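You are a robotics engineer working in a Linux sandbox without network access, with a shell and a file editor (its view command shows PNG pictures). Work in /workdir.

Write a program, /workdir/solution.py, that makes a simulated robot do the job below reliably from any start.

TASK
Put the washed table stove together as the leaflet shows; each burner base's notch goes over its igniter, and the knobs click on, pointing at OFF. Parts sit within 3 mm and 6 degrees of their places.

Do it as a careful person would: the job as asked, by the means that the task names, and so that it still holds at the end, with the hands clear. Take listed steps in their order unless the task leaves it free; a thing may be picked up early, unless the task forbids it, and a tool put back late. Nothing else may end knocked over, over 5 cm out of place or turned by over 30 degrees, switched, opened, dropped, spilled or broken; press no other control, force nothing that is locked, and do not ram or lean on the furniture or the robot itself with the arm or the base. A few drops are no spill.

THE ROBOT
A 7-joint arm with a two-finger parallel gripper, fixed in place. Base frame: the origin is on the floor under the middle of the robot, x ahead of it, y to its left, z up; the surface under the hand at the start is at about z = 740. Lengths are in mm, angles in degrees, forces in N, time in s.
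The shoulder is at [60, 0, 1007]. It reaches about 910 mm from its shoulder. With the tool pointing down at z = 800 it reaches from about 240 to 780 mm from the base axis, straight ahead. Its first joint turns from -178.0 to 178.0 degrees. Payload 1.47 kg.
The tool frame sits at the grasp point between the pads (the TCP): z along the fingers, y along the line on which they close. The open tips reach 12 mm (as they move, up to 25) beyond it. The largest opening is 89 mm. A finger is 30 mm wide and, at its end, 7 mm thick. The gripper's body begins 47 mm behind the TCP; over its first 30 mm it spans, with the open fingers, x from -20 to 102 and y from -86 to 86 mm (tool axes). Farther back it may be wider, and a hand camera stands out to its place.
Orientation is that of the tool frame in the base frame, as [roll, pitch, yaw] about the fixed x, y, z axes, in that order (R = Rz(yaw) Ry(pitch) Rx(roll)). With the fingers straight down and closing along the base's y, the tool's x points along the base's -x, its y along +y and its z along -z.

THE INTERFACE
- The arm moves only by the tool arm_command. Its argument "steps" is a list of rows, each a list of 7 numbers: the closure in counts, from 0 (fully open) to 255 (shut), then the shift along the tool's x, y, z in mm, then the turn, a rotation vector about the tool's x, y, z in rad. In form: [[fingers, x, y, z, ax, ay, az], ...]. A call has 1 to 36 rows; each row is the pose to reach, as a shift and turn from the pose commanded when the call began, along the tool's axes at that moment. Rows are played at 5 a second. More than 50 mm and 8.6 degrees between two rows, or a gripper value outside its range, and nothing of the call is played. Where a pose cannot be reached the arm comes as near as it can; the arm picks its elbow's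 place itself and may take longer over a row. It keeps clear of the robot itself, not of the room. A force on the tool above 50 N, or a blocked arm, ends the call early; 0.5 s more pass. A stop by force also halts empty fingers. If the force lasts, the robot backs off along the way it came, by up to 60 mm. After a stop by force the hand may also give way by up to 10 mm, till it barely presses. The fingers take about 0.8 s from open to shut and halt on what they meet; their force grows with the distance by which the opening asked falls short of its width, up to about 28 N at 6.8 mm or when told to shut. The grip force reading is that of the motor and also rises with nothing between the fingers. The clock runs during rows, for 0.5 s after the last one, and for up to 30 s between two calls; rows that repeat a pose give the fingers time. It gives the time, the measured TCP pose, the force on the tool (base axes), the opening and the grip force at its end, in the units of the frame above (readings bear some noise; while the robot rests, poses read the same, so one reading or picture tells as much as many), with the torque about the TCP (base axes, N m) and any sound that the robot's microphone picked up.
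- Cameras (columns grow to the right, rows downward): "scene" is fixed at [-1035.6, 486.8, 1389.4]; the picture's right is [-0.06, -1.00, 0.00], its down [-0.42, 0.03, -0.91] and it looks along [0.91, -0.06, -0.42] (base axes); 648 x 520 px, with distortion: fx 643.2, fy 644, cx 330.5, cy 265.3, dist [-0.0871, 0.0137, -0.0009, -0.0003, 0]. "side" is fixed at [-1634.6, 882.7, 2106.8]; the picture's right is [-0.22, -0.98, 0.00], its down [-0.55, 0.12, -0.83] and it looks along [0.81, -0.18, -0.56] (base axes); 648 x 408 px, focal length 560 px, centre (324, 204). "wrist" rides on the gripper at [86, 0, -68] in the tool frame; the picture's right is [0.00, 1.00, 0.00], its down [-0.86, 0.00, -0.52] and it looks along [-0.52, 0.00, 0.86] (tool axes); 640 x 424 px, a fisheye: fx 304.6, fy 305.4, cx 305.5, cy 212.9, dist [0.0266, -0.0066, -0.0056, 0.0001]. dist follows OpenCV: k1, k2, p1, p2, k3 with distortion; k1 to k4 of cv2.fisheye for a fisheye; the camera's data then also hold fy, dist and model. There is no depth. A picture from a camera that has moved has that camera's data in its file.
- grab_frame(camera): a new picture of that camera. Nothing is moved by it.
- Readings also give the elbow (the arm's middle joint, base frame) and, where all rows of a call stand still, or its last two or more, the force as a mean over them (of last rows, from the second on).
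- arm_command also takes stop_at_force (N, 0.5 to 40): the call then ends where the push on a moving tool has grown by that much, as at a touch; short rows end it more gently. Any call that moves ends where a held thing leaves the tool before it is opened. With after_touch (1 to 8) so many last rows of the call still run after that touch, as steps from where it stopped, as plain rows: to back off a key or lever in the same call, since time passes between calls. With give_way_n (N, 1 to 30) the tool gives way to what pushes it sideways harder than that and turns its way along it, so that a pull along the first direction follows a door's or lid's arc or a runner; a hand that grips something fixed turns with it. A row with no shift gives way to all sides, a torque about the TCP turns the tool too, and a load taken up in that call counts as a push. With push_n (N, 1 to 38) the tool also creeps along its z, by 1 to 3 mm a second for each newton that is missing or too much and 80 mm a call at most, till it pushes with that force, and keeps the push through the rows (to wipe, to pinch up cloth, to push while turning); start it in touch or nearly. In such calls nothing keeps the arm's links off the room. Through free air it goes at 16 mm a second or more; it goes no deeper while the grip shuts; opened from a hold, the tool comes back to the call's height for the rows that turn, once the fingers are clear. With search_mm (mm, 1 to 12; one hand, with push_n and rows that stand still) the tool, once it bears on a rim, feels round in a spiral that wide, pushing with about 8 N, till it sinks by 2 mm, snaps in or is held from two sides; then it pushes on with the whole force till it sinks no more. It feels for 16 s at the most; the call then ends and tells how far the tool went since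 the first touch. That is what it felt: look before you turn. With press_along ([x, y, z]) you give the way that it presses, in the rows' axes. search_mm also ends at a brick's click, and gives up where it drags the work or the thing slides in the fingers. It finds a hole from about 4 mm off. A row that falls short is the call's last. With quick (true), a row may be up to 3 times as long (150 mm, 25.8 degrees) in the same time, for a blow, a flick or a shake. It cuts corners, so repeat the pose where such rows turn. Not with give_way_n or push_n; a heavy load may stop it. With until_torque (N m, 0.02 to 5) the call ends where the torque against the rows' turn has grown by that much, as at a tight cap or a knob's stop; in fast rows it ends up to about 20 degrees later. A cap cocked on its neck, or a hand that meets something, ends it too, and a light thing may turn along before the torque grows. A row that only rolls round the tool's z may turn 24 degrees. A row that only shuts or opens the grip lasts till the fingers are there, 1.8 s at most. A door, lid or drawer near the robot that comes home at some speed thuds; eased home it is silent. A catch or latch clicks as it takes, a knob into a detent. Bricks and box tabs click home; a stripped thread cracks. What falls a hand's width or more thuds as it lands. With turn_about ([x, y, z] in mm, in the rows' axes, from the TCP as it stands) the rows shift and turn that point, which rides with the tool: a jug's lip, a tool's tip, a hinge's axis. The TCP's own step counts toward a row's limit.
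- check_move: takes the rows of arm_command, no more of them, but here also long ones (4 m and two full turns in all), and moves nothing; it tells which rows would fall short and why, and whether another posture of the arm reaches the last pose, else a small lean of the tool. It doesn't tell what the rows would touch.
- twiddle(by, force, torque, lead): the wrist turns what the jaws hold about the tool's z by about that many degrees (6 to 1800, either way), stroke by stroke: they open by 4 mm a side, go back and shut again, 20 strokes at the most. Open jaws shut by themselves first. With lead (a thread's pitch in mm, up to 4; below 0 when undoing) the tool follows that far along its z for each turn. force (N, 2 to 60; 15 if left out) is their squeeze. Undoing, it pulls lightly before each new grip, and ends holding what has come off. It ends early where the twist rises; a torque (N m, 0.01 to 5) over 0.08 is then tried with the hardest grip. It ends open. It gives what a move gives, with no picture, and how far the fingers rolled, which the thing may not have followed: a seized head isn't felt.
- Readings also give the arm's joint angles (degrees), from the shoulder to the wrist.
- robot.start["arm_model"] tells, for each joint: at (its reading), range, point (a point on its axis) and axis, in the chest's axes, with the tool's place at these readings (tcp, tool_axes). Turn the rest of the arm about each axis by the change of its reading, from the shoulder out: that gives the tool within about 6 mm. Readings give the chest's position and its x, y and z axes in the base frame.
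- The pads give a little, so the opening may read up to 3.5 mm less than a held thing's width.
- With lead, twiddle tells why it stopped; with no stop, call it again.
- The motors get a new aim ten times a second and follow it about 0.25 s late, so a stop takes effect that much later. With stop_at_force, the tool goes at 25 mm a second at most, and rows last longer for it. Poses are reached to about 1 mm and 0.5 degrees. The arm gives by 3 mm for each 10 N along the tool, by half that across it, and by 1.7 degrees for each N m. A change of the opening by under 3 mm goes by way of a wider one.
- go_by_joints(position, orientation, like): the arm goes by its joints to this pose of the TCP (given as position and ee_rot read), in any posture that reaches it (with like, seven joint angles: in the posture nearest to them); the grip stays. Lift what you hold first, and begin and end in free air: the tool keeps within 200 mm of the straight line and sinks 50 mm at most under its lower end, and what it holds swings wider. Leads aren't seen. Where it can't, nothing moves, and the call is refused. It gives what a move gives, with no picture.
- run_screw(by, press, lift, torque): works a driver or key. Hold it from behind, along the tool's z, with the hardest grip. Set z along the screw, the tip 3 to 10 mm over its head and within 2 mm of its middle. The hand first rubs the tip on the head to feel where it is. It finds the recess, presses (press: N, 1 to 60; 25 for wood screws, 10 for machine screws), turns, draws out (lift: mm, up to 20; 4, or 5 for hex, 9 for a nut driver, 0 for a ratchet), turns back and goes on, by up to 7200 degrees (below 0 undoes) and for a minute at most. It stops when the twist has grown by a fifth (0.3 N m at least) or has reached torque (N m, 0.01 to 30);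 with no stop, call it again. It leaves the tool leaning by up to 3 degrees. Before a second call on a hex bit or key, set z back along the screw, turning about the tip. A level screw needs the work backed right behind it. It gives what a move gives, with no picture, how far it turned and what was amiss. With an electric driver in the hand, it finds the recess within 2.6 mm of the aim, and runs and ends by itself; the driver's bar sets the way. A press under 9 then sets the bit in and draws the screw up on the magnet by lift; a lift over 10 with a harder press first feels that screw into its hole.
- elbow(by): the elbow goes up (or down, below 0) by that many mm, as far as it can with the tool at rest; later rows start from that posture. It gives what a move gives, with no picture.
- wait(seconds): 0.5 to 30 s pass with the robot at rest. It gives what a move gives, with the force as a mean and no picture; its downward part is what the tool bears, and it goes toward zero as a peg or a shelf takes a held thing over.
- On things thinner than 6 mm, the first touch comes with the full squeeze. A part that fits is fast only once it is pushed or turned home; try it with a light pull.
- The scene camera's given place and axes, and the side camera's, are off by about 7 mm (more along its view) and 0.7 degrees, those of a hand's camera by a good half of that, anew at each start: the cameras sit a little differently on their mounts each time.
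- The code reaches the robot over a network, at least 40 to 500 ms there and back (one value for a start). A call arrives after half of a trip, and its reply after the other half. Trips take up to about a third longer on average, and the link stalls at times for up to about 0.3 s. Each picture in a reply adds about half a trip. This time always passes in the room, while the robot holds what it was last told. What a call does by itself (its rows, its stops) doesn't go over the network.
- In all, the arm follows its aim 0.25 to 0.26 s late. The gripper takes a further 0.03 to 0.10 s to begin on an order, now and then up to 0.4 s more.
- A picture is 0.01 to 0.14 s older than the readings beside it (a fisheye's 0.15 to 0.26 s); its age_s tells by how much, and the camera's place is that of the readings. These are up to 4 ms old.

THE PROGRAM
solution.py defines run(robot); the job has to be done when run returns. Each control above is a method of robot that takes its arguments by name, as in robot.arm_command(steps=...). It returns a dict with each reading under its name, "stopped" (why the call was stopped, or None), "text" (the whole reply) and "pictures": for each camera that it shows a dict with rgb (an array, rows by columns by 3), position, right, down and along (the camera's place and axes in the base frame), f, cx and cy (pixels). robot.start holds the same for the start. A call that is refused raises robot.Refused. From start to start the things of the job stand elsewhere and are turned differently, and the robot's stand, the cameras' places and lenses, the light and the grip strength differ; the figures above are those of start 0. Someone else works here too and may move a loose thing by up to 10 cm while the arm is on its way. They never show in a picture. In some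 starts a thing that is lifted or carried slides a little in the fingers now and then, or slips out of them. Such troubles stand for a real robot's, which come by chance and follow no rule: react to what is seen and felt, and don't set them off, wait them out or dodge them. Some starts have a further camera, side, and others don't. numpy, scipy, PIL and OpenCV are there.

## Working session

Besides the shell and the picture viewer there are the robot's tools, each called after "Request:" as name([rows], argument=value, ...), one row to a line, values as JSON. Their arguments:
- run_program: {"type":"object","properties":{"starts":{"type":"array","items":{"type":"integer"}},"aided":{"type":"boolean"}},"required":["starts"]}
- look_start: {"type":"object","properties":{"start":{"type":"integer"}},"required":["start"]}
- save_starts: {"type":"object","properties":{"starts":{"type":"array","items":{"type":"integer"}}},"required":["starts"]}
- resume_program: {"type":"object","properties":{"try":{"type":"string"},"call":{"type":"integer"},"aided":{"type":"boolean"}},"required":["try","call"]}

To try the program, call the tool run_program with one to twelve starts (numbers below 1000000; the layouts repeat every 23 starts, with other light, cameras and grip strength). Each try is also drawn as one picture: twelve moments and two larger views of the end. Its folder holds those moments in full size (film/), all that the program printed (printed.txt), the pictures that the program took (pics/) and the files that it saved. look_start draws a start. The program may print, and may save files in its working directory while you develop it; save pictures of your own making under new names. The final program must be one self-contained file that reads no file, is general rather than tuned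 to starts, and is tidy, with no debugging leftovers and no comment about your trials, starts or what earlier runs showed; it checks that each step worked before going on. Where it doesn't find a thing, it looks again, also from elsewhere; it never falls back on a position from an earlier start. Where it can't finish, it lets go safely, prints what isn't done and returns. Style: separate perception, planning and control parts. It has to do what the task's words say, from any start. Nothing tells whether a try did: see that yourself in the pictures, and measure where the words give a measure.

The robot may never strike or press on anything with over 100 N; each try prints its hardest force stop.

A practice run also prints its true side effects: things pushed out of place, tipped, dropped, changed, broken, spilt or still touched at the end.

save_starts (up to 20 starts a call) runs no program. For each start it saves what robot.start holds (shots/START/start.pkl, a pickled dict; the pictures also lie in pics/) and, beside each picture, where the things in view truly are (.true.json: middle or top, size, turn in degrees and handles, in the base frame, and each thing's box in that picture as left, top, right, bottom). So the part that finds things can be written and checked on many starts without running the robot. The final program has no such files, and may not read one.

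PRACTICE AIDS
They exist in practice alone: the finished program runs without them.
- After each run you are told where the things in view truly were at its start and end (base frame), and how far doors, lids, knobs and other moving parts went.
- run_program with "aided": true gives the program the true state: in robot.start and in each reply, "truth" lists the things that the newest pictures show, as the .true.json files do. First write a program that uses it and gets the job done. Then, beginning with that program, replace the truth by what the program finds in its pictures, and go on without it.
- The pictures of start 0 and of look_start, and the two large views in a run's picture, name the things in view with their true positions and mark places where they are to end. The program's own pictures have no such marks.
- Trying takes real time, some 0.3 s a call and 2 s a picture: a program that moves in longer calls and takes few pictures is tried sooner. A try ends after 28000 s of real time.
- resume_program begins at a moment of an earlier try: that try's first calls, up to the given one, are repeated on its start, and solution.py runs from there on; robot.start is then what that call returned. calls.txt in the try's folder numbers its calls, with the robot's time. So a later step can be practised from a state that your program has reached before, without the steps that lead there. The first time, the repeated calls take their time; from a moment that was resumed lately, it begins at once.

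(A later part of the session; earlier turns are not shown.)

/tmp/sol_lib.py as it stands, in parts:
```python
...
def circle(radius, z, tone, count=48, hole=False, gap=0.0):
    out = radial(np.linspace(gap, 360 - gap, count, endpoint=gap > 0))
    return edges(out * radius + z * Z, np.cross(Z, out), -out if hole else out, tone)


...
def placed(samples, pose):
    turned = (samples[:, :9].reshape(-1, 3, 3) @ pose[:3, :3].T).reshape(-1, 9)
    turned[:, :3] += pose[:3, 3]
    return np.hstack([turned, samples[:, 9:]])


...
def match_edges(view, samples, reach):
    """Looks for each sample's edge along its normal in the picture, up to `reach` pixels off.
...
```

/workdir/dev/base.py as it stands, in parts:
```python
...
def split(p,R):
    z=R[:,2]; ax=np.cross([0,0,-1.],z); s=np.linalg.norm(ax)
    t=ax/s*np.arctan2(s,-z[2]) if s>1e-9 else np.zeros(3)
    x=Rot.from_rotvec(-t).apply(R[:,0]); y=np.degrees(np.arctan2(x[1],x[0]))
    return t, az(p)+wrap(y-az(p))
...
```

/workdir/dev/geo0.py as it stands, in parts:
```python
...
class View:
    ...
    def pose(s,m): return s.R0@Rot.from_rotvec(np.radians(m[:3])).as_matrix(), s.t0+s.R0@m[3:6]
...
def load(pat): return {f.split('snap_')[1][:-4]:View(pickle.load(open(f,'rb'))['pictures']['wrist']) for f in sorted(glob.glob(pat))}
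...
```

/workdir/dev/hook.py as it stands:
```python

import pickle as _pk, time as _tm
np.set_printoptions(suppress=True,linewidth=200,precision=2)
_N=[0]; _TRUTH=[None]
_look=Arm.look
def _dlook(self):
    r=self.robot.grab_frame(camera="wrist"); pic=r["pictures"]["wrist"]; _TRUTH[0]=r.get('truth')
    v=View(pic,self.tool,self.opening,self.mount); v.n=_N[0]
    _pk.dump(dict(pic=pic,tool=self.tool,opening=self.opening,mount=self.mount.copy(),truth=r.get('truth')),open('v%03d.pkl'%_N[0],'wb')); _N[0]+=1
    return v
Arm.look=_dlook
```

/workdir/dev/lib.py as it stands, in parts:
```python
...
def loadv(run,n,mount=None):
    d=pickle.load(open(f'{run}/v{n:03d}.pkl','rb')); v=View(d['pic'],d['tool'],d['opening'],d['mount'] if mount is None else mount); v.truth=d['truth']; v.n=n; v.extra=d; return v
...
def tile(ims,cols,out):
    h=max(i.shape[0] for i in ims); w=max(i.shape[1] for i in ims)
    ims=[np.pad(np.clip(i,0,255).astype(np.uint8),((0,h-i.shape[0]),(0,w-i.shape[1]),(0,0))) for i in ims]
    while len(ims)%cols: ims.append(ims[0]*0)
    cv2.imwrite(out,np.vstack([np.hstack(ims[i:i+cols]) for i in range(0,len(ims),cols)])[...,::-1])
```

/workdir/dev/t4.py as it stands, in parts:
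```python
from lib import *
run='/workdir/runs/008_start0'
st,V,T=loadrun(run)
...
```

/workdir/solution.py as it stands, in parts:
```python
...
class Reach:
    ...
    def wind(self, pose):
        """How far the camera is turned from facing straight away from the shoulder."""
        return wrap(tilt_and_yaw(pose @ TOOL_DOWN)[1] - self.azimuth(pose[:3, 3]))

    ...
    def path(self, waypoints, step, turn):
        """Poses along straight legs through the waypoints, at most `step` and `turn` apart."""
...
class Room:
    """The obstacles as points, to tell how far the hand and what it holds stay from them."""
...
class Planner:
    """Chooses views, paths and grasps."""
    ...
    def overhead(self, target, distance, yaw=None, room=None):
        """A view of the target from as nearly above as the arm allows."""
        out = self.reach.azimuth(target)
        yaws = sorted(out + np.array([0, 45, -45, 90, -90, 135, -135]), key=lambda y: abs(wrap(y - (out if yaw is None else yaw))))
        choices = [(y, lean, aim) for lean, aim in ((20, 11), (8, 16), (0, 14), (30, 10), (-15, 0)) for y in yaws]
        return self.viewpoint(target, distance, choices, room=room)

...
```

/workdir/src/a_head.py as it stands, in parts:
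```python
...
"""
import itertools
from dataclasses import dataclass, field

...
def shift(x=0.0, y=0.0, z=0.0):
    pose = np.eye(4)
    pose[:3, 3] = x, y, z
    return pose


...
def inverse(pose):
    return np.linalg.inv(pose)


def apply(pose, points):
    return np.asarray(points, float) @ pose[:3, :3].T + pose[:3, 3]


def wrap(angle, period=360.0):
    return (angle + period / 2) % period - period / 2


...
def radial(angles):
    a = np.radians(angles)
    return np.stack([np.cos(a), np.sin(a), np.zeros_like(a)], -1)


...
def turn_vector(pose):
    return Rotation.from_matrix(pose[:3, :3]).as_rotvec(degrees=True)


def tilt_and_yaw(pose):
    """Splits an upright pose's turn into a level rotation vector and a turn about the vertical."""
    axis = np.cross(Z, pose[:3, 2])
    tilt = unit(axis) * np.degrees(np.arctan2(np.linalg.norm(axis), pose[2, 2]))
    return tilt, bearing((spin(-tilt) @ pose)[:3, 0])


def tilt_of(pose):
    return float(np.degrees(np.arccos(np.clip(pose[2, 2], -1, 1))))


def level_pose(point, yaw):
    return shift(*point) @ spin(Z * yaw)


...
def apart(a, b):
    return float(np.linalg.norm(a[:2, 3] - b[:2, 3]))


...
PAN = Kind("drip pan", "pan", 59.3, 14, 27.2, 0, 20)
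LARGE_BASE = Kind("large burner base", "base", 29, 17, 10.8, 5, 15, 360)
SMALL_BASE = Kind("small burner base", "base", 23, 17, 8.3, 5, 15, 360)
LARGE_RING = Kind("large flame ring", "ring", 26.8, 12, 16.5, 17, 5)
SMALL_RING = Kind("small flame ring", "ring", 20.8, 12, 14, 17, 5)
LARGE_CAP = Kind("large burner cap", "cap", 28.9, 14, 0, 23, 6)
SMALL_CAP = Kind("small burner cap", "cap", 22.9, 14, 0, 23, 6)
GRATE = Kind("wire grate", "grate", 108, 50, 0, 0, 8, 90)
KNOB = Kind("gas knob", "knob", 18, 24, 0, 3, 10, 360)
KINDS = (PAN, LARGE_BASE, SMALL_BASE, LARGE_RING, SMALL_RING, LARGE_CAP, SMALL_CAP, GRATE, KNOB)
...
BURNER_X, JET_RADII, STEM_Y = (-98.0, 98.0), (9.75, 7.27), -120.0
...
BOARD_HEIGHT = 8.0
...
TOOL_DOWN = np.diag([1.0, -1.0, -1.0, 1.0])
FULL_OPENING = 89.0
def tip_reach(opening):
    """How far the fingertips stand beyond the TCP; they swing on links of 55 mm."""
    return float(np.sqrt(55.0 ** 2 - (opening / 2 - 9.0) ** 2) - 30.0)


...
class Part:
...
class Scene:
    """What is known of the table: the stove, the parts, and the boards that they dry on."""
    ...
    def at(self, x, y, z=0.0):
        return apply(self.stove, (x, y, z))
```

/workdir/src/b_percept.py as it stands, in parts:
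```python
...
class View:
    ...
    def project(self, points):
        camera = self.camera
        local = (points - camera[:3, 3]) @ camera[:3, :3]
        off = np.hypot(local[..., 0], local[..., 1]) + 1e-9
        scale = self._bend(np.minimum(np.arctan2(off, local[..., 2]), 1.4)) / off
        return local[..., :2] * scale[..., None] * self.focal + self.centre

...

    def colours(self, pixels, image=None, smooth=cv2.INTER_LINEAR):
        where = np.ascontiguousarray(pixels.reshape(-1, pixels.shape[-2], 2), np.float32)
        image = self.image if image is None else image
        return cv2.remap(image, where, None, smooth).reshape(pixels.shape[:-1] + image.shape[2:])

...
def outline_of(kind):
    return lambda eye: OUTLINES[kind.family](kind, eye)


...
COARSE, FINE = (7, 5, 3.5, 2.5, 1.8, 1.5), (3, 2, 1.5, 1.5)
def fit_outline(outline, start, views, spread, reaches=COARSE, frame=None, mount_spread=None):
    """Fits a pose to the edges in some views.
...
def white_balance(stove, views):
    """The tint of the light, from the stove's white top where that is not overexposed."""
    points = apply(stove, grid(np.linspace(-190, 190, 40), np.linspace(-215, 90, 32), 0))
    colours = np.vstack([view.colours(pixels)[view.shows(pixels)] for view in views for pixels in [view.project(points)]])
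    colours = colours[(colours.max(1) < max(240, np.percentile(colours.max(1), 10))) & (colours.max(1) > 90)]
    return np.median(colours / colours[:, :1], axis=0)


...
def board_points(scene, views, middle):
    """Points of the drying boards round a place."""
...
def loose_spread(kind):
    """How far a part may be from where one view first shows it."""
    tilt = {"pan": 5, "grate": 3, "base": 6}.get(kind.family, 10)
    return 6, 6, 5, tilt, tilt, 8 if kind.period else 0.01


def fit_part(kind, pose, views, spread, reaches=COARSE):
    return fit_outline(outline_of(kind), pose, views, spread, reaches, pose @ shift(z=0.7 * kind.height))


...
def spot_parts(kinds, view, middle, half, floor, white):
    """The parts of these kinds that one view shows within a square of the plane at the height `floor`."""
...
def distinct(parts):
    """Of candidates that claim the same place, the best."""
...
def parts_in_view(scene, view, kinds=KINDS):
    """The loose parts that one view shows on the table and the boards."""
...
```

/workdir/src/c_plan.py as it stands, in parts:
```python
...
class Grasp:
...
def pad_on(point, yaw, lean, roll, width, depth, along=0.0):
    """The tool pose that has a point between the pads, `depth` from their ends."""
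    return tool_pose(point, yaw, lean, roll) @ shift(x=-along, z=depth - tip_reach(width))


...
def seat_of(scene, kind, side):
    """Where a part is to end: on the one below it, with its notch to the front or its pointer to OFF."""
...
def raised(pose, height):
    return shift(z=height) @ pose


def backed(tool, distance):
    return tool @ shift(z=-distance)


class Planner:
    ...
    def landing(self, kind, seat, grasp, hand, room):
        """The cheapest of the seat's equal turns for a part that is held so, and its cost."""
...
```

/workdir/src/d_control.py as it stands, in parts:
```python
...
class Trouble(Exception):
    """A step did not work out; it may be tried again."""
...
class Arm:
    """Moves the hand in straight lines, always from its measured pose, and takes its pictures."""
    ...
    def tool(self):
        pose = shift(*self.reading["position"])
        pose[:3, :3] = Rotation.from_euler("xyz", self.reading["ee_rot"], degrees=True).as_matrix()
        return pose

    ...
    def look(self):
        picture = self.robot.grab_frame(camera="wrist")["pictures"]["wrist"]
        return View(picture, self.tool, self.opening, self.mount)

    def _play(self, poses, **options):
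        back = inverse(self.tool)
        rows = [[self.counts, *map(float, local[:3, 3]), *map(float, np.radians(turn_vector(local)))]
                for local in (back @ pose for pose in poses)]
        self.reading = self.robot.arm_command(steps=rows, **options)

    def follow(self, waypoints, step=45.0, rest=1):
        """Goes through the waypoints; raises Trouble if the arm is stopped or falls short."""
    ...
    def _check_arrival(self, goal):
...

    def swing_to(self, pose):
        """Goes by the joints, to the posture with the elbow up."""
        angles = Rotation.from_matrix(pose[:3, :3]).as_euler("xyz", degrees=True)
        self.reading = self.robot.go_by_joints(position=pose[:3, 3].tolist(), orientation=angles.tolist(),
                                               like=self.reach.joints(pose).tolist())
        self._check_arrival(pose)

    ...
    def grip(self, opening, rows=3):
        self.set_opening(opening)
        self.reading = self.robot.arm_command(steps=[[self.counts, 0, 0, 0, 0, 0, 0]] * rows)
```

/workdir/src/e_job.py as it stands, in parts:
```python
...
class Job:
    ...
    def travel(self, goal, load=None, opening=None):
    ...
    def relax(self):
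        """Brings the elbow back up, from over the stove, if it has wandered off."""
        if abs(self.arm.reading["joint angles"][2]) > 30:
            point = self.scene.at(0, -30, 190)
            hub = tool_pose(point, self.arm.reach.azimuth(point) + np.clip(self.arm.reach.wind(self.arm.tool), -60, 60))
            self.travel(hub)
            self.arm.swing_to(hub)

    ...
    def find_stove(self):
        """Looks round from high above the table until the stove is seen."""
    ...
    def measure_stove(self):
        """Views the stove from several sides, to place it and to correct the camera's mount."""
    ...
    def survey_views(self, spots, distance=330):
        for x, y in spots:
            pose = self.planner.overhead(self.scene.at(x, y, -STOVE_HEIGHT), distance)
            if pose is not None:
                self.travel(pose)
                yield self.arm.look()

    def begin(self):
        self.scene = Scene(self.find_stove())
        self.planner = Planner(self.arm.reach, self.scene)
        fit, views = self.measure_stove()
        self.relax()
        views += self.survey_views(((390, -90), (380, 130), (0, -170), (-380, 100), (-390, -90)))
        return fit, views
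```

```bash
cd /workdir && python3 - <<'EOF'
p='src/b_percept.py'; s=open(p).read()
s=s.replace('''    def colours(self, pixels''','''    def without(self, points):
        """The same view with all that lies behind these points left out."""
        other = copy.copy(self)
        other.clear = self.clear.copy()
        hull = cv2.convexHull(self.project(points).round().astype(np.int32))
        cv2.fillConvexPoly(other.clear, hull, 0)
        cv2.polylines(other.clear, [hull], True, 0, 7)
        return other

    def colours(self, pixels''')
s+='''

def refit(part, view, white):
    """The part as one close view shows it near where it was, or None."""
    near = spot_parts([part.kind], view, part.middle, part.kind.radius + 30, part.pose[2, 3], white)
    near = [other for other in near if apart(other.pose, part.pose) < 15]
    return max(near, key=lambda other: other.support, default=None)


def at_rest(scene, kind, pose):
    """The pose set flat on the table, a board or the stove, if it is that close to it."""
    floor = min((scene.table, scene.table + BOARD_HEIGHT, scene.top), key=lambda z: abs(z - pose[2, 3]))
    if abs(floor - pose[2, 3]) < 1.5 and tilt_of(pose) < 100 / kind.radius:
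        middle = apply(pose, Z * 0.7 * kind.height)
        return level_pose((*middle[:2], floor), tilt_and_yaw(pose)[1])
    return pose


def fit_held(kind, view, hand, wide=False):
    """Fits the part between the pads, where it can slide and swing only in their plane."""
    pads = view.tool @ shift(z=tip_reach(view.opening) - 5)
    spread = np.array((2, 0.5, 1.5, {"pan": 5, "grate": 3}.get(kind.family, 1), 3, 2.5 if kind.period else 1))
    reaches = (14, 10) + COARSE if wide else COARSE
    return fit_outline(outline_of(kind), view.tool @ inverse(hand), [view], spread * (3 if wide else 1), reaches, pads)
'''
open(p,'w').write(s)
p='src/a_head.py'; s=open(p).read()
s=s.replace("import itertools\n","import copy\nimport itertools\n")
open(p,'w').write(s)

p='src/d_control.py'; s=open(p).read()
s=s.replace('''    def swing_to(self, pose):''','''    def settle(self, goal, within=0.25, tries=3):
        """Corrects what a move has left over."""
        for _ in range(tries):
            miss = inverse(goal) @ self.tool
            if np.linalg.norm(miss[:3, 3]) < within and np.linalg.norm(turn_vector(miss)) < 0.3:
                return
            self.follow([goal], rest=2)

    def probe(self, goal, force, step):
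        """Goes slowly toward the goal; tells whether it met something on the way."""
        step = max(step, np.linalg.norm(goal[:3, 3] - self.tool[:3, 3]) / (self.MOST_ROWS - 1))
        poses = self.reach.path([self.tool, goal], step, self.ROW_TURN)
        self._play(poses + poses[-1:], stop_at_force=force)
        if self.reading["stopped"] and "force" in self.reading["stopped"]:
            return True
        self._check_arrival(goal)
        return False

    def swing_to(self, pose):''')
open(p,'w').write(s)

p='src/e_job.py'; s=open(p).read()
s=s[:s.index('    def begin(self):')]
s+='''    def begin(self):
        self.scene = scene = Scene(self.find_stove())
        self.planner = Planner(self.arm.reach, scene)
        fit, views = self.measure_stove()
        scene.white = white_balance(scene.stove, views)
        self.relax()
        found = []
        for view in self.survey_views(((390, -90), (380, 130), (0, -170), (-380, 100), (-390, -90))):
            found += parts_in_view(scene, view)
        found = distinct(found)
        for kind in KINDS:
            scene.parts += [part for part in found if part.kind is kind][:2 if kind in (PAN, GRATE, KNOB) else 1]
        log('stove', scene.stove[:3, 3], scene.back, fit.support, 'parts', len(scene.parts), len(found)) #DBG

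    # ---- one part ----------------------------------------------------------------------

    def choose(self, kind, side):
        scene = self.scene
        parts = [part for part in scene.parts if part.kind is kind and part.side is None]
        return min(parts, key=lambda part: np.linalg.norm(part.middle - scene.at(BURNER_X[side], 0)))

    def fetch(self, part, side):
        arm, scene, planner = self.arm, self.scene, self.planner
        seat = seat_of(scene, part.kind, side)
        grasp = planner.grasp(part, seat)
        yaw = tilt_and_yaw(part.pose @ grasp.hand @ TOOL_DOWN)[1]
        self.travel(planner.overhead(part.middle, 130 + 0.8 * part.kind.radius, yaw), opening=FULL_OPENING)
        first = arm.look()
        seen = refit(part, first, scene.white)
        if seen is None:
            raise Trouble("the part is not where it was")
        part.pose = seen.pose
        log(' first', dev_err(part), seen.support) #DBG
        scene.boards = board_points(scene, [first], part.middle)
        grasp = planner.grasp(part, seat)
        self.travel(backed(part.pose @ grasp.hand, planner.APPROACH), opening=grasp.opening)
        second = arm.look()
        fit = fit_part(part.kind, part.pose, [first, second], loose_spread(part.kind), (12,) + COARSE)
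        log(' second', dev_err(Part(part.kind, fit.pose)), fit.support, fit.seen, 'z', fit.pose[2, 3] - scene.table) #DBG
        part.pose = at_rest(scene, part.kind, fit.pose)
        goal = part.pose @ grasp.hand
        log(' grasp', grasp.cost, grasp.play, 'wind', arm.reach.wind(goal), 'tilt', tilt_of(goal @ TOOL_DOWN)) #DBG
        arm.follow([backed(goal, planner.APPROACH), backed(goal, 18)], step=12)
        if arm.probe(goal, 5, 4):
            raise Trouble("the fingers met something")
        log(' miss', (inverse(goal) @ arm.tool)[:3, 3], turn_vector(inverse(goal) @ arm.tool)) #DBG
        arm.settle(goal, 0.5, 1)
        log(' miss', (inverse(goal) @ arm.tool)[:3, 3], turn_vector(inverse(goal) @ arm.tool)) #DBG
        hand = inverse(part.pose) @ arm.tool
        pre = fit_held(part.kind, arm.look(), hand); log(' pre', dev_rel(arm.tool, hand, pre)) #DBG
        arm.grip(0)
        log(' shut', arm.opening, arm.reading['grasp_force'], arm.force, arm.reading['torque']) #DBG
        arm.follow([raised(arm.tool, 25)], step=8)
        fit = fit_held(part.kind, arm.look(), hand)
        log(' held', dev_rel(arm.tool, hand, fit), arm.opening, arm.force, arm.reading['torque']) #DBG
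        return Grasp(inverse(fit.pose) @ arm.tool, grasp.width, grasp.play, grasp.cost)

    def set_down(self, part, side, grasp):
        arm, scene, planner, kind = self.arm, self.scene, self.planner, part.kind
        seat = planner.landing(kind, seat_of(scene, kind, side), grasp, grasp.hand, Room(scene, part))[1]
        if seat is None:
            raise Trouble("it can't be set down as it is held")
        hand = grasp.hand
        self.travel(raised(seat @ hand, max(kind.lead_in + 14, 30)), load=(part, inverse(hand)))
        fit = fit_held(kind, arm.look(), hand)
        log(' hover', dev_rel(arm.tool, hand, fit), arm.opening) #DBG
        hand = inverse(fit.pose) @ arm.tool
        goal = seat @ hand
        arm.follow([raised(goal, kind.lead_in + 4)], step=6)
        log(' miss', (inverse(seat) @ arm.tool @ inverse(hand))[:3, 3]) #DBG
        arm.settle(raised(goal, kind.lead_in + 3))
        log(' miss', (inverse(seat) @ arm.tool @ inverse(hand))[:3, 3]) #DBG
        touched = arm.probe(raised(goal, -3), 4, 1.2)
        log(' down', touched, (inverse(seat) @ arm.tool @ inverse(hand))[:3, 3], arm.force, arm.reading['text'][:0], dev_sound(arm)) #DBG
        if kind is KNOB:
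            touched = arm.probe(raised(goal, -10), 22, 1.0)
            log(' push', touched, (inverse(seat) @ arm.tool @ inverse(hand))[:3, 3], arm.force, dev_sound(arm)) #DBG
        fit = fit_held(kind, arm.look(), hand)
        log(' seated', dev_rel(arm.tool, hand, fit), (inverse(seat) @ fit.pose)[:3, 3]) #DBG
        arm.grip(grasp.opening)
        arm.follow([backed(arm.tool, planner.APPROACH)], step=10)
        part.pose, part.side = seat, side
        first = arm.look()
        self.travel(planner.overhead(part.middle, 130 + 0.8 * kind.radius, tilt_and_yaw(arm.tool @ TOOL_DOWN)[1]), opening=FULL_OPENING)
        fit = fit_part(kind, seat, [first, arm.look()], (3, 3, 3, 4, 4, 5 if kind.period else 0.01))
        log(' check', (inverse(seat) @ fit.pose)[:3, 3], turn_vector(inverse(seat) @ fit.pose), fit.support, fit.seen, dev_err(part)) #DBG
        part.pose = fit.pose

    def put(self, kind, side):
        log('==', kind.name, side, self.arm.reading['time_s']) #DBG
        self.relax()
        part = self.choose(kind, side)
        self.set_down(part, side, self.fetch(part, side))


STEPS = ((PAN, PAN), (LARGE_BASE, SMALL_BASE), (LARGE_RING, SMALL_RING), (LARGE_CAP, SMALL_CAP), (GRATE, GRATE), (KNOB, KNOB))


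def run(robot):
    job = Job(robot)
    job.begin()
    for kinds in STEPS:
        for side, kind in enumerate(kinds):
            job.put(kind, side)
'''
open(p,'w').write(s)
EOF
cat >> dev/hook.py <<'EOF'
_LOG=open('log.txt','w')
def log(*a):
    def f(x):
        if isinstance(x,(float,np.floating)): return '%.2f'%x
        if isinstance(x,(np.ndarray,list,tuple)):
            try: return '['+' '.join('%.1f'%v if abs(v)>=1 else '%.2f'%v for v in np.ravel(x))+']'
            except Exception: return str(x)
        return str(x)
    _LOG.write('v%d '%(_N[0]-1)+' '.join(f(x) for x in a)+'\n'); _LOG.flush()
def dev_err(p):
    c=[t for t in _TRUTH[0] or [] if t['name']==p.kind.name]
    if not c: return 't%.1f'%tilt_of(p.pose)
    t=min(c,key=lambda t:np.linalg.norm(p.middle-t['centre'])); d=p.middle-t['centre']
    dy=wrap(tilt_and_yaw(p.pose)[1]-t['yaw']+{'base':90,'knob':-90}.get(p.kind.family,0),p.kind.period or 1e-3)
    return 'err(%.1f %.1f %.1f y%.0f t%.1f/%d)'%(*d,dy,tilt_of(p.pose),t['tilt'])
def dev_rel(tool,hand,fit):
    a=inverse(hand); b=inverse(tool)@fit.pose
    return 'rel(%.2f %.2f %.2f | %.1f %.1f %.1f s%.2f v%.2f)'%(*(b[:3,3]-a[:3,3]),*turn_vector(b@inverse(a)),fit.support,fit.seen)
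def dev_sound(arm):
    r=arm.reading; return str({k:v for k,v in r.items() if k not in ('time_s','position','ee_rot','wrist_force','torque','grip_width','grasp_force','joint angles','elbow','chest position','chest axes','text','pictures','truth') and v})
_CALLS=open('texts.txt','w')
_oplay=Arm._play
def _dplay(self,poses,**o):
    _oplay(self,poses,**o); r=self.reading
    _CALLS.write('v%d rows %d %s\n%s\n\n'%(_N[0]-1,len(poses),o,r['text'].split('truth')[0][:900])); _CALLS.flush()
Arm._play=_dplay
EOF
cat > dev/build.sh <<'EOF'
#!/bin/bash
# usage: build.sh            -> clean build
#        build.sh dev [more] -> with the practice hook and log lines
cd /workdir
if [ "$1" = dev ]; then shift; cat src/[a-z]_*.py dev/hook.py "$@" > solution.py; else cat src/[a-z]_*.py | grep -v '#DBG$' > solution.py; fi
python3 -c "import ast;ast.parse(open('/workdir/solution.py').read())"; wc -l solution.py
EOF
dev/build.sh dev
```

```text
1462 solution.py
```

Request:
run_program(starts=[0], aided=true)

```text
start 0: the program crashed; ended at 206 s after 96 calls; force stops 0; side effects: none; picture: runs/010_start0/film.png
truly, at the start (base frame, mm): table stove middle [297.0, 466.0, 783.0], turned -45.0 degrees; drip pan middle [-122.0, 671.0, 755.0], turned -167.0 degrees; large burner base middle [22.0, 627.0, 756.0], turned -156.0 degrees; large flame ring middle [136.0, 667.0, 754.0], turned -44.0 degrees; large burner cap middle [195.0, 727.0, 755.0], turned -44.0 degrees; wire grate middle [60.0, 792.0, 773.0], turned -44.0 degrees; drip pan middle [494.0, 127.0, 755.0], turned 51.0 degrees; small burner base middle [447.0, 244.0, 756.0], turned -22.0 degrees; small flame ring middle [656.0, 383.0, 746.0], turned -93.0 degrees; small burner cap middle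 [528.0, 283.0, 755.0], turned -135.0 degrees; wire grate middle [632.0, 223.0, 773.0], turned -47.0 degrees; gas knob middle [78.0, 446.0, 752.0], turned -161.0 degrees; gas knob middle [388.0, 189.0, 760.0], turned -77.0 degrees; small burner board middle [545.0, 204.0, 744.0], turned -47.0 degrees
truly, at the end (base frame, mm): table stove middle [297.0, 466.0, 783.0], turned -45.0 degrees; drip pan middle [240.0, 549.0, 813.0], turned -152.0 degrees; large burner base middle [240.0, 548.0, 820.0], turned -46.0 degrees; large flame ring middle [136.0, 667.0, 754.0], turned -44.0 degrees; large burner cap middle [195.0, 727.0, 755.0], turned -44.0 degrees; wire grate middle [60.0, 792.0, 773.0], turned -44.0 degrees; drip pan middle [379.0, 410.0, 813.0], turned 110.0 degrees; small burner base middle [447.0, 244.0, 756.0], turned -22.0 degrees; small flame ring middle [656.0, 383.0, 746.0], turned -93.0 degrees; small burner cap middle [528.0, 283.0, 755.0], turned -135.0 degrees; wire grate middle [632.0, 223.0, 773.0], turned -47.0 degrees; gas knob middle [78.0, 446.0, 752.0], turned -161.0 degrees; gas knob middle [388.0, 189.0, 760.0], turned -77.0 degrees; table stove leaflet middle [536.0, 663.0, 873.0], turned -39.0 degrees; large burner board middle [39.0, 706.0, 744.0], turned -44.0 degrees
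Traceback (most recent call last):
  File "solution.py", line 1425, in run
    job.put(kind, side)
    ~~~~~~~^^^^^^^^^^^^
  File "solution.py", line 1412, in put
    self.relax()
    ~~~~~~~~~~^^
  File "solution.py", line 1280, in relax
    self.travel(hub)
    ~~~~~~~~~~~^^^^^
  File "solution.py", line 1273, in travel
    arm.follow(waypoints, rest=2)
    ~~~~~~~~~~^^^^^^^^^^^^^^^^^^^
  File "solution.py", line 1204, in follow
    self._check_arrival(rows[-1])
    ~~~~~~~~~~~~~~~~~~~^^^^^^^^^^
  File "solution.py", line 1213, in _check_arrival
    raise Trouble("the arm fell short of its aim")
<run_path>.Trouble: the arm fell short of its aim
```

```bash
cd /workdir; cat runs/010_start0/log.txt; tail -n 32 runs/010_start0/texts.txt; grep -n -i -A14 "stop_at_force': 4" runs/010_start0/texts.txt | head -20
```

```text
v11 stove [308.7 479.0 805.9] 44.92 0.87 parts 12 12
v11 == drip pan 0 66.00
v12  first err(-1.4 -0.7 0.4 y0 t0.3/0) 0.97
v13  second err(-1.4 -0.6 0.6 y0 t0.2/0) 0.89 1.00 z 8.65
v13  grasp 0.00 9 wind -0.13 tilt 19.00
v13  miss [-0.44 -0.94 0.65] [0.10 0.06 -0.13]
v13  miss [0.39 0.64 0.11] [0.10 0.06 -0.13]
v14  pre rel(0.02 -0.65 -0.31 | -0.0 -0.2 0.0 s0.94 v0.89)
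v14  shut 5.70 26.50 [0.20 0.20 1.9] [0.01 -0.03 0.00]
v15  held rel(-0.03 0.76 0.20 | -0.8 0.8 -0.1 s0.27 v0.84) 5.70 [0.10 -0.30 -1.4] [0.01 -0.03 -0.03]
v16  hover rel(1.52 -0.33 0.15 | 0.7 2.2 0.0 s0.24 v0.85) 5.70
v16  miss [0.01 0.89 25.6]
v16  miss [-0.26 0.27 23.8]
v16  down True [0.39 0.21 0.14] [0.40 0.10 1.2]  {'stopped': "stopped in row 23: the force on the tool changed by as much as was asked; the commanded pose now lies on the row's line, as far along as the tool got", "joints allow a turn about the tool's z of": [240.0, -130.0], 'stopped in row 23': "the force on the tool changed by as much as was asked; the commanded pose now lies on the row's line, as far along as the tool got"}
v17  seated rel(-1.32 0.63 0.73 | -1.0 -1.1 -0.1 s0.25 v0.84) [1.0 -1.1 -0.70]
v19  check [-0.63 0.57 0.64] [-0.19 -0.02 0.00] 0.82 1.00 err(-0.5 -0.6 -0.1 y-0 t0.0/0)
v19 == drip pan 1 113.30
v20  first err(-0.9 -0.9 0.5 y-0 t0.5/0) 1.00
v21  second err(-0.9 -0.7 0.5 y-0 t0.3/0) 0.95 1.00 z 8.58
v21  grasp 0.00 9 wind -4.23 tilt 19.00
v21  miss [-0.09 0.01 0.54] [0.10 -0.06 0.19]
v21  miss [-0.02 -0.14 0.39] [0.10 -0.06 0.19]
v22  pre rel(0.02 0.12 -0.85 | -0.2 -0.1 -0.0 s0.96 v0.88)
v22  shut 4.50 26.60 [-0.50 1.4 -0.30] [0.02 -0.01 0.01]
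v23  held rel(-0.79 0.01 -0.03 | 0.1 0.5 0.2 s0.19 v0.84) 4.50 [0.00 -0.20 -0.80] [0.03 0.01 0.02]
v24  hover rel(1.00 -0.11 -0.28 | -0.2 1.8 0.0 s0.17 v0.83) 4.50
v24  miss [-0.26 1.3 24.2]
v24  miss [0.06 -0.03 23.1]
v24  down True [-0.49 0.00 0.52] [0.80 -1.1 0.10]  {'stopped': "stopped in row 21: the force on the tool changed by as much as was asked; the commanded pose now lies on the row's line, as far along as the tool got", "joints allow a turn about the tool's z of": [170.0, -190.0], 'stopped in row 21': "the force on the tool changed by as much as was asked; the commanded pose now lies on the row's line, as far along as the tool got"}
v25  seated rel(0.27 0.31 -1.39 | -0.9 -0.5 -0.1 s0.27 v0.84) [-0.24 0.25 1.9]
v27  check [0.41 0.50 0.61] [-0.19 -0.20 0.00] 0.79 1.00 err(-1.1 -0.4 -0.1 y-0 t0.0/0)
v27 == large burner base 0 156.90
v28  first err(-1.3 -0.9 1.0 y-0 t0.9/0) 0.96
v29  second err(-1.3 -0.9 0.6 y-0 t0.2/0) 0.92 1.00 z 8.15
v29  grasp 0.13 14 wind -9.74 tilt 0.00
v29  miss [-0.51 -0.79 0.85] [0.00 0.00 0.27]
v29  miss [0.28 0.03 0.75] [-0.00 0.00 -0.23]
v30  pre rel(0.11 -0.21 -0.14 | -0.1 0.0 0.0 s0.86 v1.00)
v30  shut 56.90 27.90 [0.10 -1.2 2.6] [-0.02 0.07 0.01]
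v31  held rel(0.09 -0.82 0.80 | -0.1 0.2 0.3 s0.86 v0.80) 56.90 [-0.20 0.00 -1.1] [0.00 0.00 -0.01]
v32  hover rel(1.09 0.85 1.19 | 0.3 -0.4 -0.6 s0.81 v0.80) 56.90
v32  miss [0.34 0.32 18.4]
v32  miss [0.14 0.21 17.5]
v32  down False [-0.07 0.31 -0.65] [-0.40 -1.0 1.6]  {"joints allow a turn about the tool's z of": [330.0, -80.0]}
v33  seated rel(-0.06 0.03 -0.36 | -0.1 -0.2 0.5 s0.75 v0.80) [-0.13 0.32 -0.29]
v35  check [0.28 0.11 0.05] [0.05 -0.01 -0.34] 0.79 1.00 err(-0.5 0.4 -0.6 y1 t0.0/0)
v35 == small burner base 1 203.50
chest axes: [[1.0, 0.0, 0.0], [0.0, 1.0, 0.0], [0.0, 0.0, 1.0]]

v34 rows 6 {}
time_s: 203.5
position: [290.1, 573.7, 878.3]
ee_rot: [-180.0, -20.0, -152.8]
wrist_force: [-0.6, 0.0, 0.0]
mean force: [0.28, -0.2, 0.51]
torque: [0.0, 0.04, 0.05]
grip_width: 87.7
grasp_force: 0.2
joint angles: [45.2, 56.1, 38.0, 54.7, -16.6, 91.2, -132.5]
elbow: [223.0, 213.7, 1135.7]
joints allow a turn about the tool's z of: [330.0, -50.0]
chest position: [0.1, 0.1, 1007.0]
chest axes: [[1.0, 0.0, 0.0], [0.0, 1.0, 0.0], [0.0, 0.0, 1.0]]

v35 rows 17 {}
time_s: 205.9
position: [289.8, 572.3, 977.2]
ee_rot: [179.8, -20.2, -152.9]
wrist_force: [0.3, -0.7, -0.6]
torque: [0.0, 0.02, 0.03]
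grip_width: 87.7
grasp_force: 0.2
joint angles: [56.0, 61.6, 33.6, 23.0, -15.0, 113.3, -134.3]
elbow: [190.1, 244.8, 1106.6]
out of reach, approached as far as the arm can: row 3 (row 3: the arm is stretched; short by 21.0 mm and 0.0 degrees)
joints allow a turn about the tool's z of: [320.0, -40.0]
chest position: [0.1, 0.1, 1007.0]
chest axes: [[1.0, 0.0, 0.0], [0.0, 1.0, 0.0], [0.0, 0.0, 1.0]]

327:v16 rows 24 {'stop_at_force': 4}
328-time_s: 105.8
329-position: [296.3, 576.7, 835.1]
330-ee_rot: [-160.9, 2.7, 116.2]
331-wrist_force: [0.4, 0.1, 1.2]
332-torque: [0.05, -0.05, 0.03]
333-grip_width: 5.7
334-grasp_force: 27.2
335-joint angles: [61.9, 55.4, 4.2, 54.1, 6.3, 87.3, -52.2]
336-elbow: [182.7, 242.9, 1130.1]
337-joints allow a turn about the tool's z of: [240.0, -130.0]
338-chest position: [0.1, 0.1, 1007.0]
339-chest axes: [[1.0, 0.0, 0.0], [0.0, 1.0, 0.0], [0.0, 0.0, 1.0]]
340-stopped in row 23: the force on the tool changed by as much as was asked; the commanded pose now lies on the row's line, as far along as the tool got
341-
--
517:v24 rows 23 {'stop_at_force': 4}
518-time_s: 149.4
519-position: [316.2, 421.1, 834.8]
520-ee_rot: [161.2, 1.8, 79.4]
```

```bash
cd /workdir && cat >> dev/hook.py <<'EOF'
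_FITS=[]
def _rec(name):
    f=globals()[name]
    def g(*a,**k):
        r=f(*a,**k)
        import sys as _s
        if _s._getframe(1).f_code.co_name!='spot_parts':
            vs=a[2] if name=='fit_part' else [a[1]]
            _FITS.append((name,a[0].name,[v.n for v in vs],a[1] if name=='fit_part' else a[2],r.pose)); _pk.dump(_FITS,open('fits.pkl','wb'))
        return r
    globals()[name]=g
_rec('fit_part'); _rec('fit_held')
EOF
cat >> dev/lib.py <<'EOF'
KN={k.name:k for k in KINDS}
def overlay(v,kind,pose,size=420,margin=1.25,dots=True):
    S=placed(outline_of(kind)(apply(inverse(pose),v.eye)),pose); px=v.project(S[:,:3])
    c=(px.min(0)+px.max(0))/2; h=max((px.max(0)-px.min(0)).max()/2*margin,30); k=size/2/h
    M=np.array([[k,0,size/2-k*c[0]],[0,k,size/2-k*c[1]]]); im=cv2.warpAffine(v.image,M,(size,size),flags=cv2.INTER_CUBIC).clip(0,255).astype(np.uint8)
    off,_,seen,found=match_edges(v,S,1.5)
    if dots:
      for p,s,f,o in zip(px@M[:,:2].T+M[:,2],seen,found,off):
        cv2.circle(im,tuple(np.round(p*16).astype(int)),20,(0,0,255) if not s else (0,255,0) if f and abs(o)<1 else (255,0,0),-1,cv2.LINE_AA,4)
    cv2.putText(im,str(v.n),(4,16),0,0.55,(255,0,255),2); return im
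EOF
cat > dev/show.py <<'EOF'
# show.py RUN n1 n2 ... : whole views; with -f : last fit on each view as overlay
from lib import *
a=sys.argv[1:]; f='-f' in a; a=[x for x in a if x!='-f']; run=glob.glob('/workdir/runs/'+a[0]+'*')[0]; ims=[]
F=pickle.load(open(run+'/fits.pkl','rb')) if f else []
for n in map(int,a[1:]):
    v=loadv(run,n); c=[x for x in F if n in x[2]]
    if f and c: ims.append(overlay(v,KN[c[-1][1]],c[-1][4]))
    else:
        im=v.image.astype(np.uint8).copy(); cv2.putText(im,str(n),(4,16),0,0.55,(255,0,255),2); ims.append(cv2.resize(im,(420,278),interpolation=cv2.INTER_AREA) if f else im)
tile(ims,min(len(ims),3 if f else 2),'/workdir/pics/show.png')
EOF
cd dev; python3 show.py 010 14 16 24 31
```

```text
(no output)
```

View /workdir/pics/show.png

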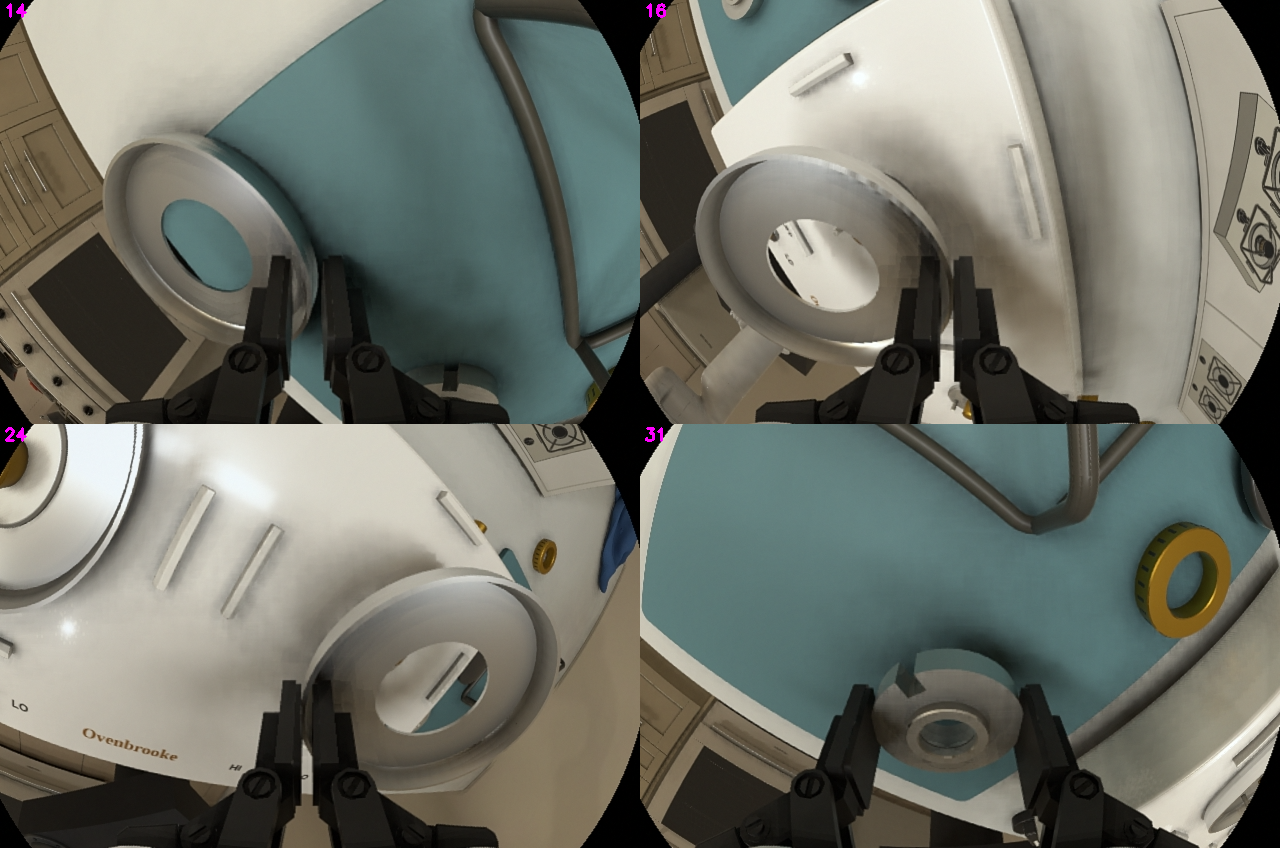

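```bash
cd /workdir/dev && cat > t6.py <<'EOF'
from lib import *
run='/workdir/runs/010_start0'; ims=[]
for n,way in ((15,-1),(16,-1),(17,-1),(23,1),(24,1),(25,1)):
    v=loadv(run,n); best=None
    for roll in (0,5,10,15):
        hand=pad_on(radial(0.)*57+10*Z,90*way,0,way*roll,5,4.5)
        f=fit_held(PAN,v,hand,True); f=fit_held(PAN,v,inverse(f.pose)@v.tool)
        if best is None or f.support>best.support: best=f
    rel=inverse(v.tool)@best.pose
    print(n,way,rel[:3,3],tilt_and_yaw(TOOL_DOWN@rel)[0],best.support, 'world tilt',tilt_of(best.pose)); ims.append(overlay(v,PAN,best.pose))
tile(ims,3,'/workdir/pics/show.png')
EOF
python3 t6.py
```

```text
15 -1 [ 2.39 53.22 38.36] [10.   3.2 -0. ] 0.15037593984962405 world tilt 28.970272827188086
16 -1 [-8.75 49.54 49.59] [21.61  7.5  -0.  ] 0.13178294573643412 world tilt 42.39194734262681
17 -1 [ 3.13 56.42 23.6 ] [-3.22 -1.9   0.  ] 0.171875 world tilt 15.883996157416895
23 1 [  3.41 -56.27  26.47] [ -5.46 -13.79   0.  ] 0.24390243902439024 world tilt 27.98573906473173
24 1 [  2.05 -55.69  27.85] [-2.97 -1.4   0.  ] 0.13821138211382114 world tilt 21.981866956735573
25 1 [  6.85 -51.97  41.51] [-10.31 -11.8    0.  ] 0.1791044776119403 world tilt 30.667102507501422
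```

View /workdir/pics/show.png

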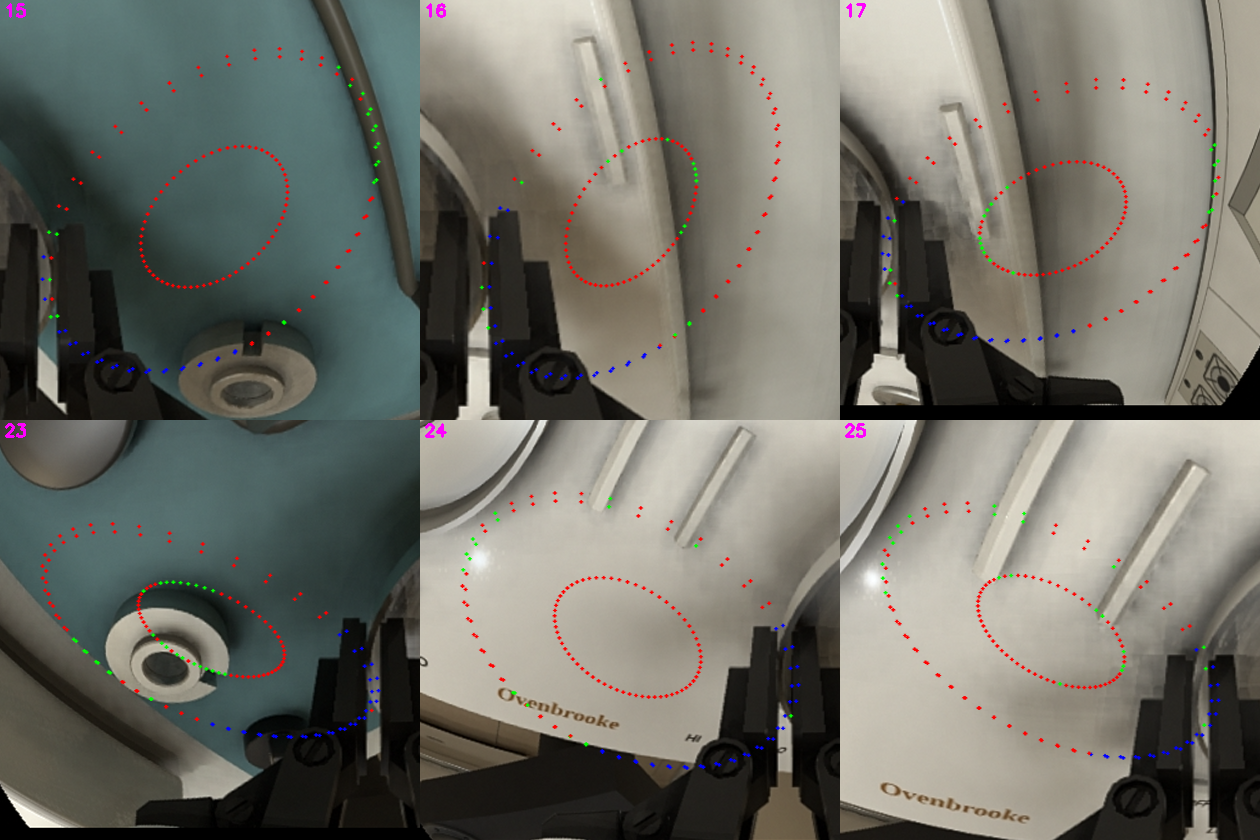

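```bash
cd /workdir/dev && sed -i 's/((15,-1),(16,-1),(17,-1),(23,1),(24,1),(25,1))/((15,1),(16,1),(17,1),(23,-1),(24,-1),(25,-1))/' t6.py && python3 t6.py
```

```text
15 1 [ -0.13 -58.    30.84] [-0.04  0.27  0.  ] 0.9230769230769231 world tilt 18.757108077839654
16 1 [  0.89 -57.8   30.4 ] [-0.34  0.08  0.  ] 0.9015151515151515 world tilt 19.67540281496603
17 1 [  0.28 -57.98  31.01] [-0.46  0.27  0.  ] 0.8549618320610687 world tilt 18.87084773332138
23 -1 [-0.32 56.55 29.88] [ 0.11  0.32 -0.  ] 0.8225806451612904 world tilt 18.995789820955558
24 -1 [ 0.46 55.11 30.39] [ 0.84 -0.99  0.  ] 0.6587301587301587 world tilt 18.16470477818807
25 -1 [ 0.34 55.54 29.44] [ 0.28  0.18 -0.  ] 0.7619047619047619 world tilt 18.625756502621982
```

View /workdir/pics/show.png

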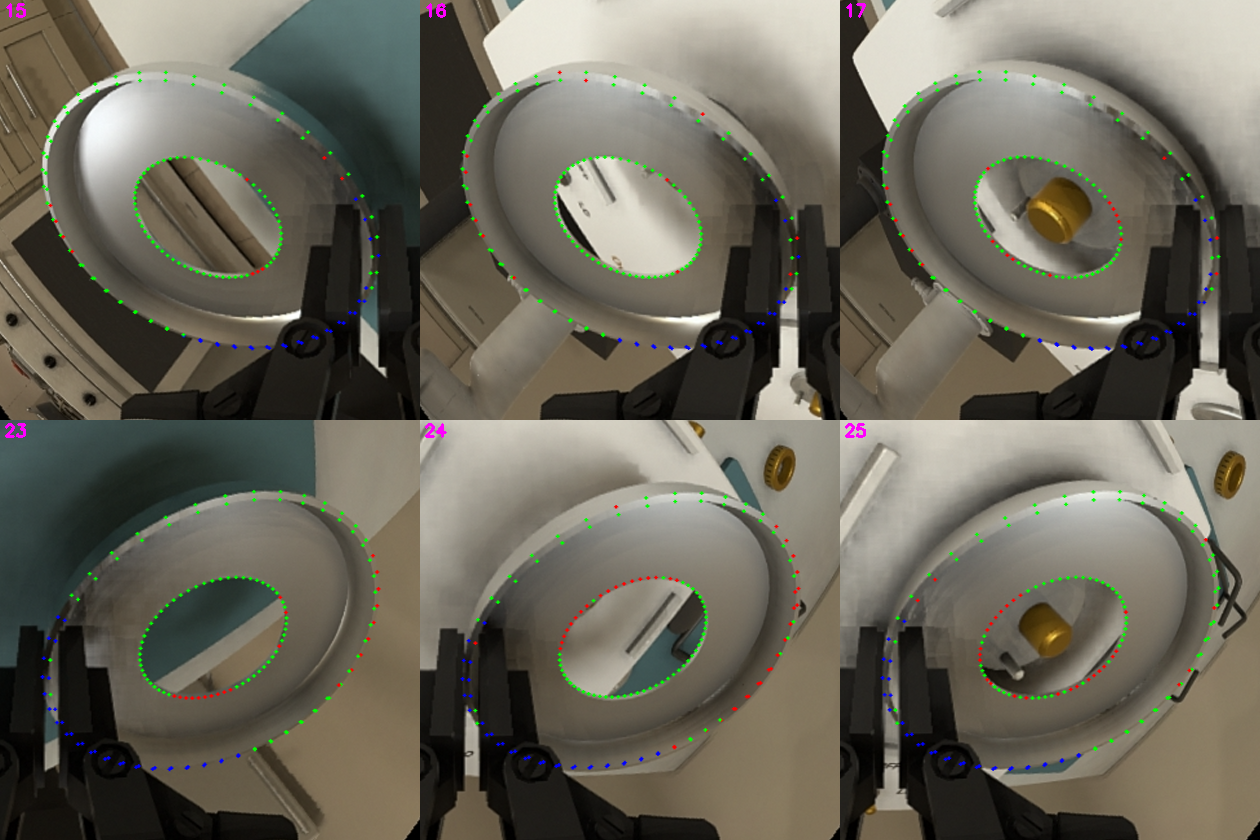

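```bash
cd /workdir/dev && cat > t6.py <<'EOF'
from lib import *
run='/workdir/runs/010_start0'; ims=[]
for n in (30,31,32,33):
    v=loadv(run,n); best=None
    for yaw in range(0,360,10):
        hand=pad_on(7*Z,yaw,0,0,58,5)
        f=fit_held(LARGE_BASE,v,hand); f=fit_held(LARGE_BASE,v,inverse(f.pose)@v.tool)
        if best is None or f.support>best.support: best=f
    rel=inverse(v.tool)@best.pose
    print(n,rel[:3,3],tilt_and_yaw(TOOL_DOWN@rel),best.support); ims.append(overlay(v,LARGE_BASE,best.pose,560))
tile(ims,2,'/workdir/pics/show.png')
EOF
python3 t6.py
```

```text
30 [-0.17 -0.24 22.34] (array([-0.17, -0.04,  0.  ]), 29.709605767396496) 0.8584905660377359
31 [-0.4  -0.91 23.46] (array([-0.1 , -0.06,  0.  ]), 29.48366909352242) 0.8837209302325582
32 [ 1.14  0.12 24.26] (array([ 0.18,  0.01, -0.  ]), 30.24681399112375) 0.788235294117647
33 [ 1.2   0.01 23.84] (array([-0.1 ,  0.21,  0.  ]), -89.99808169520183) 0.7848101265822784
```

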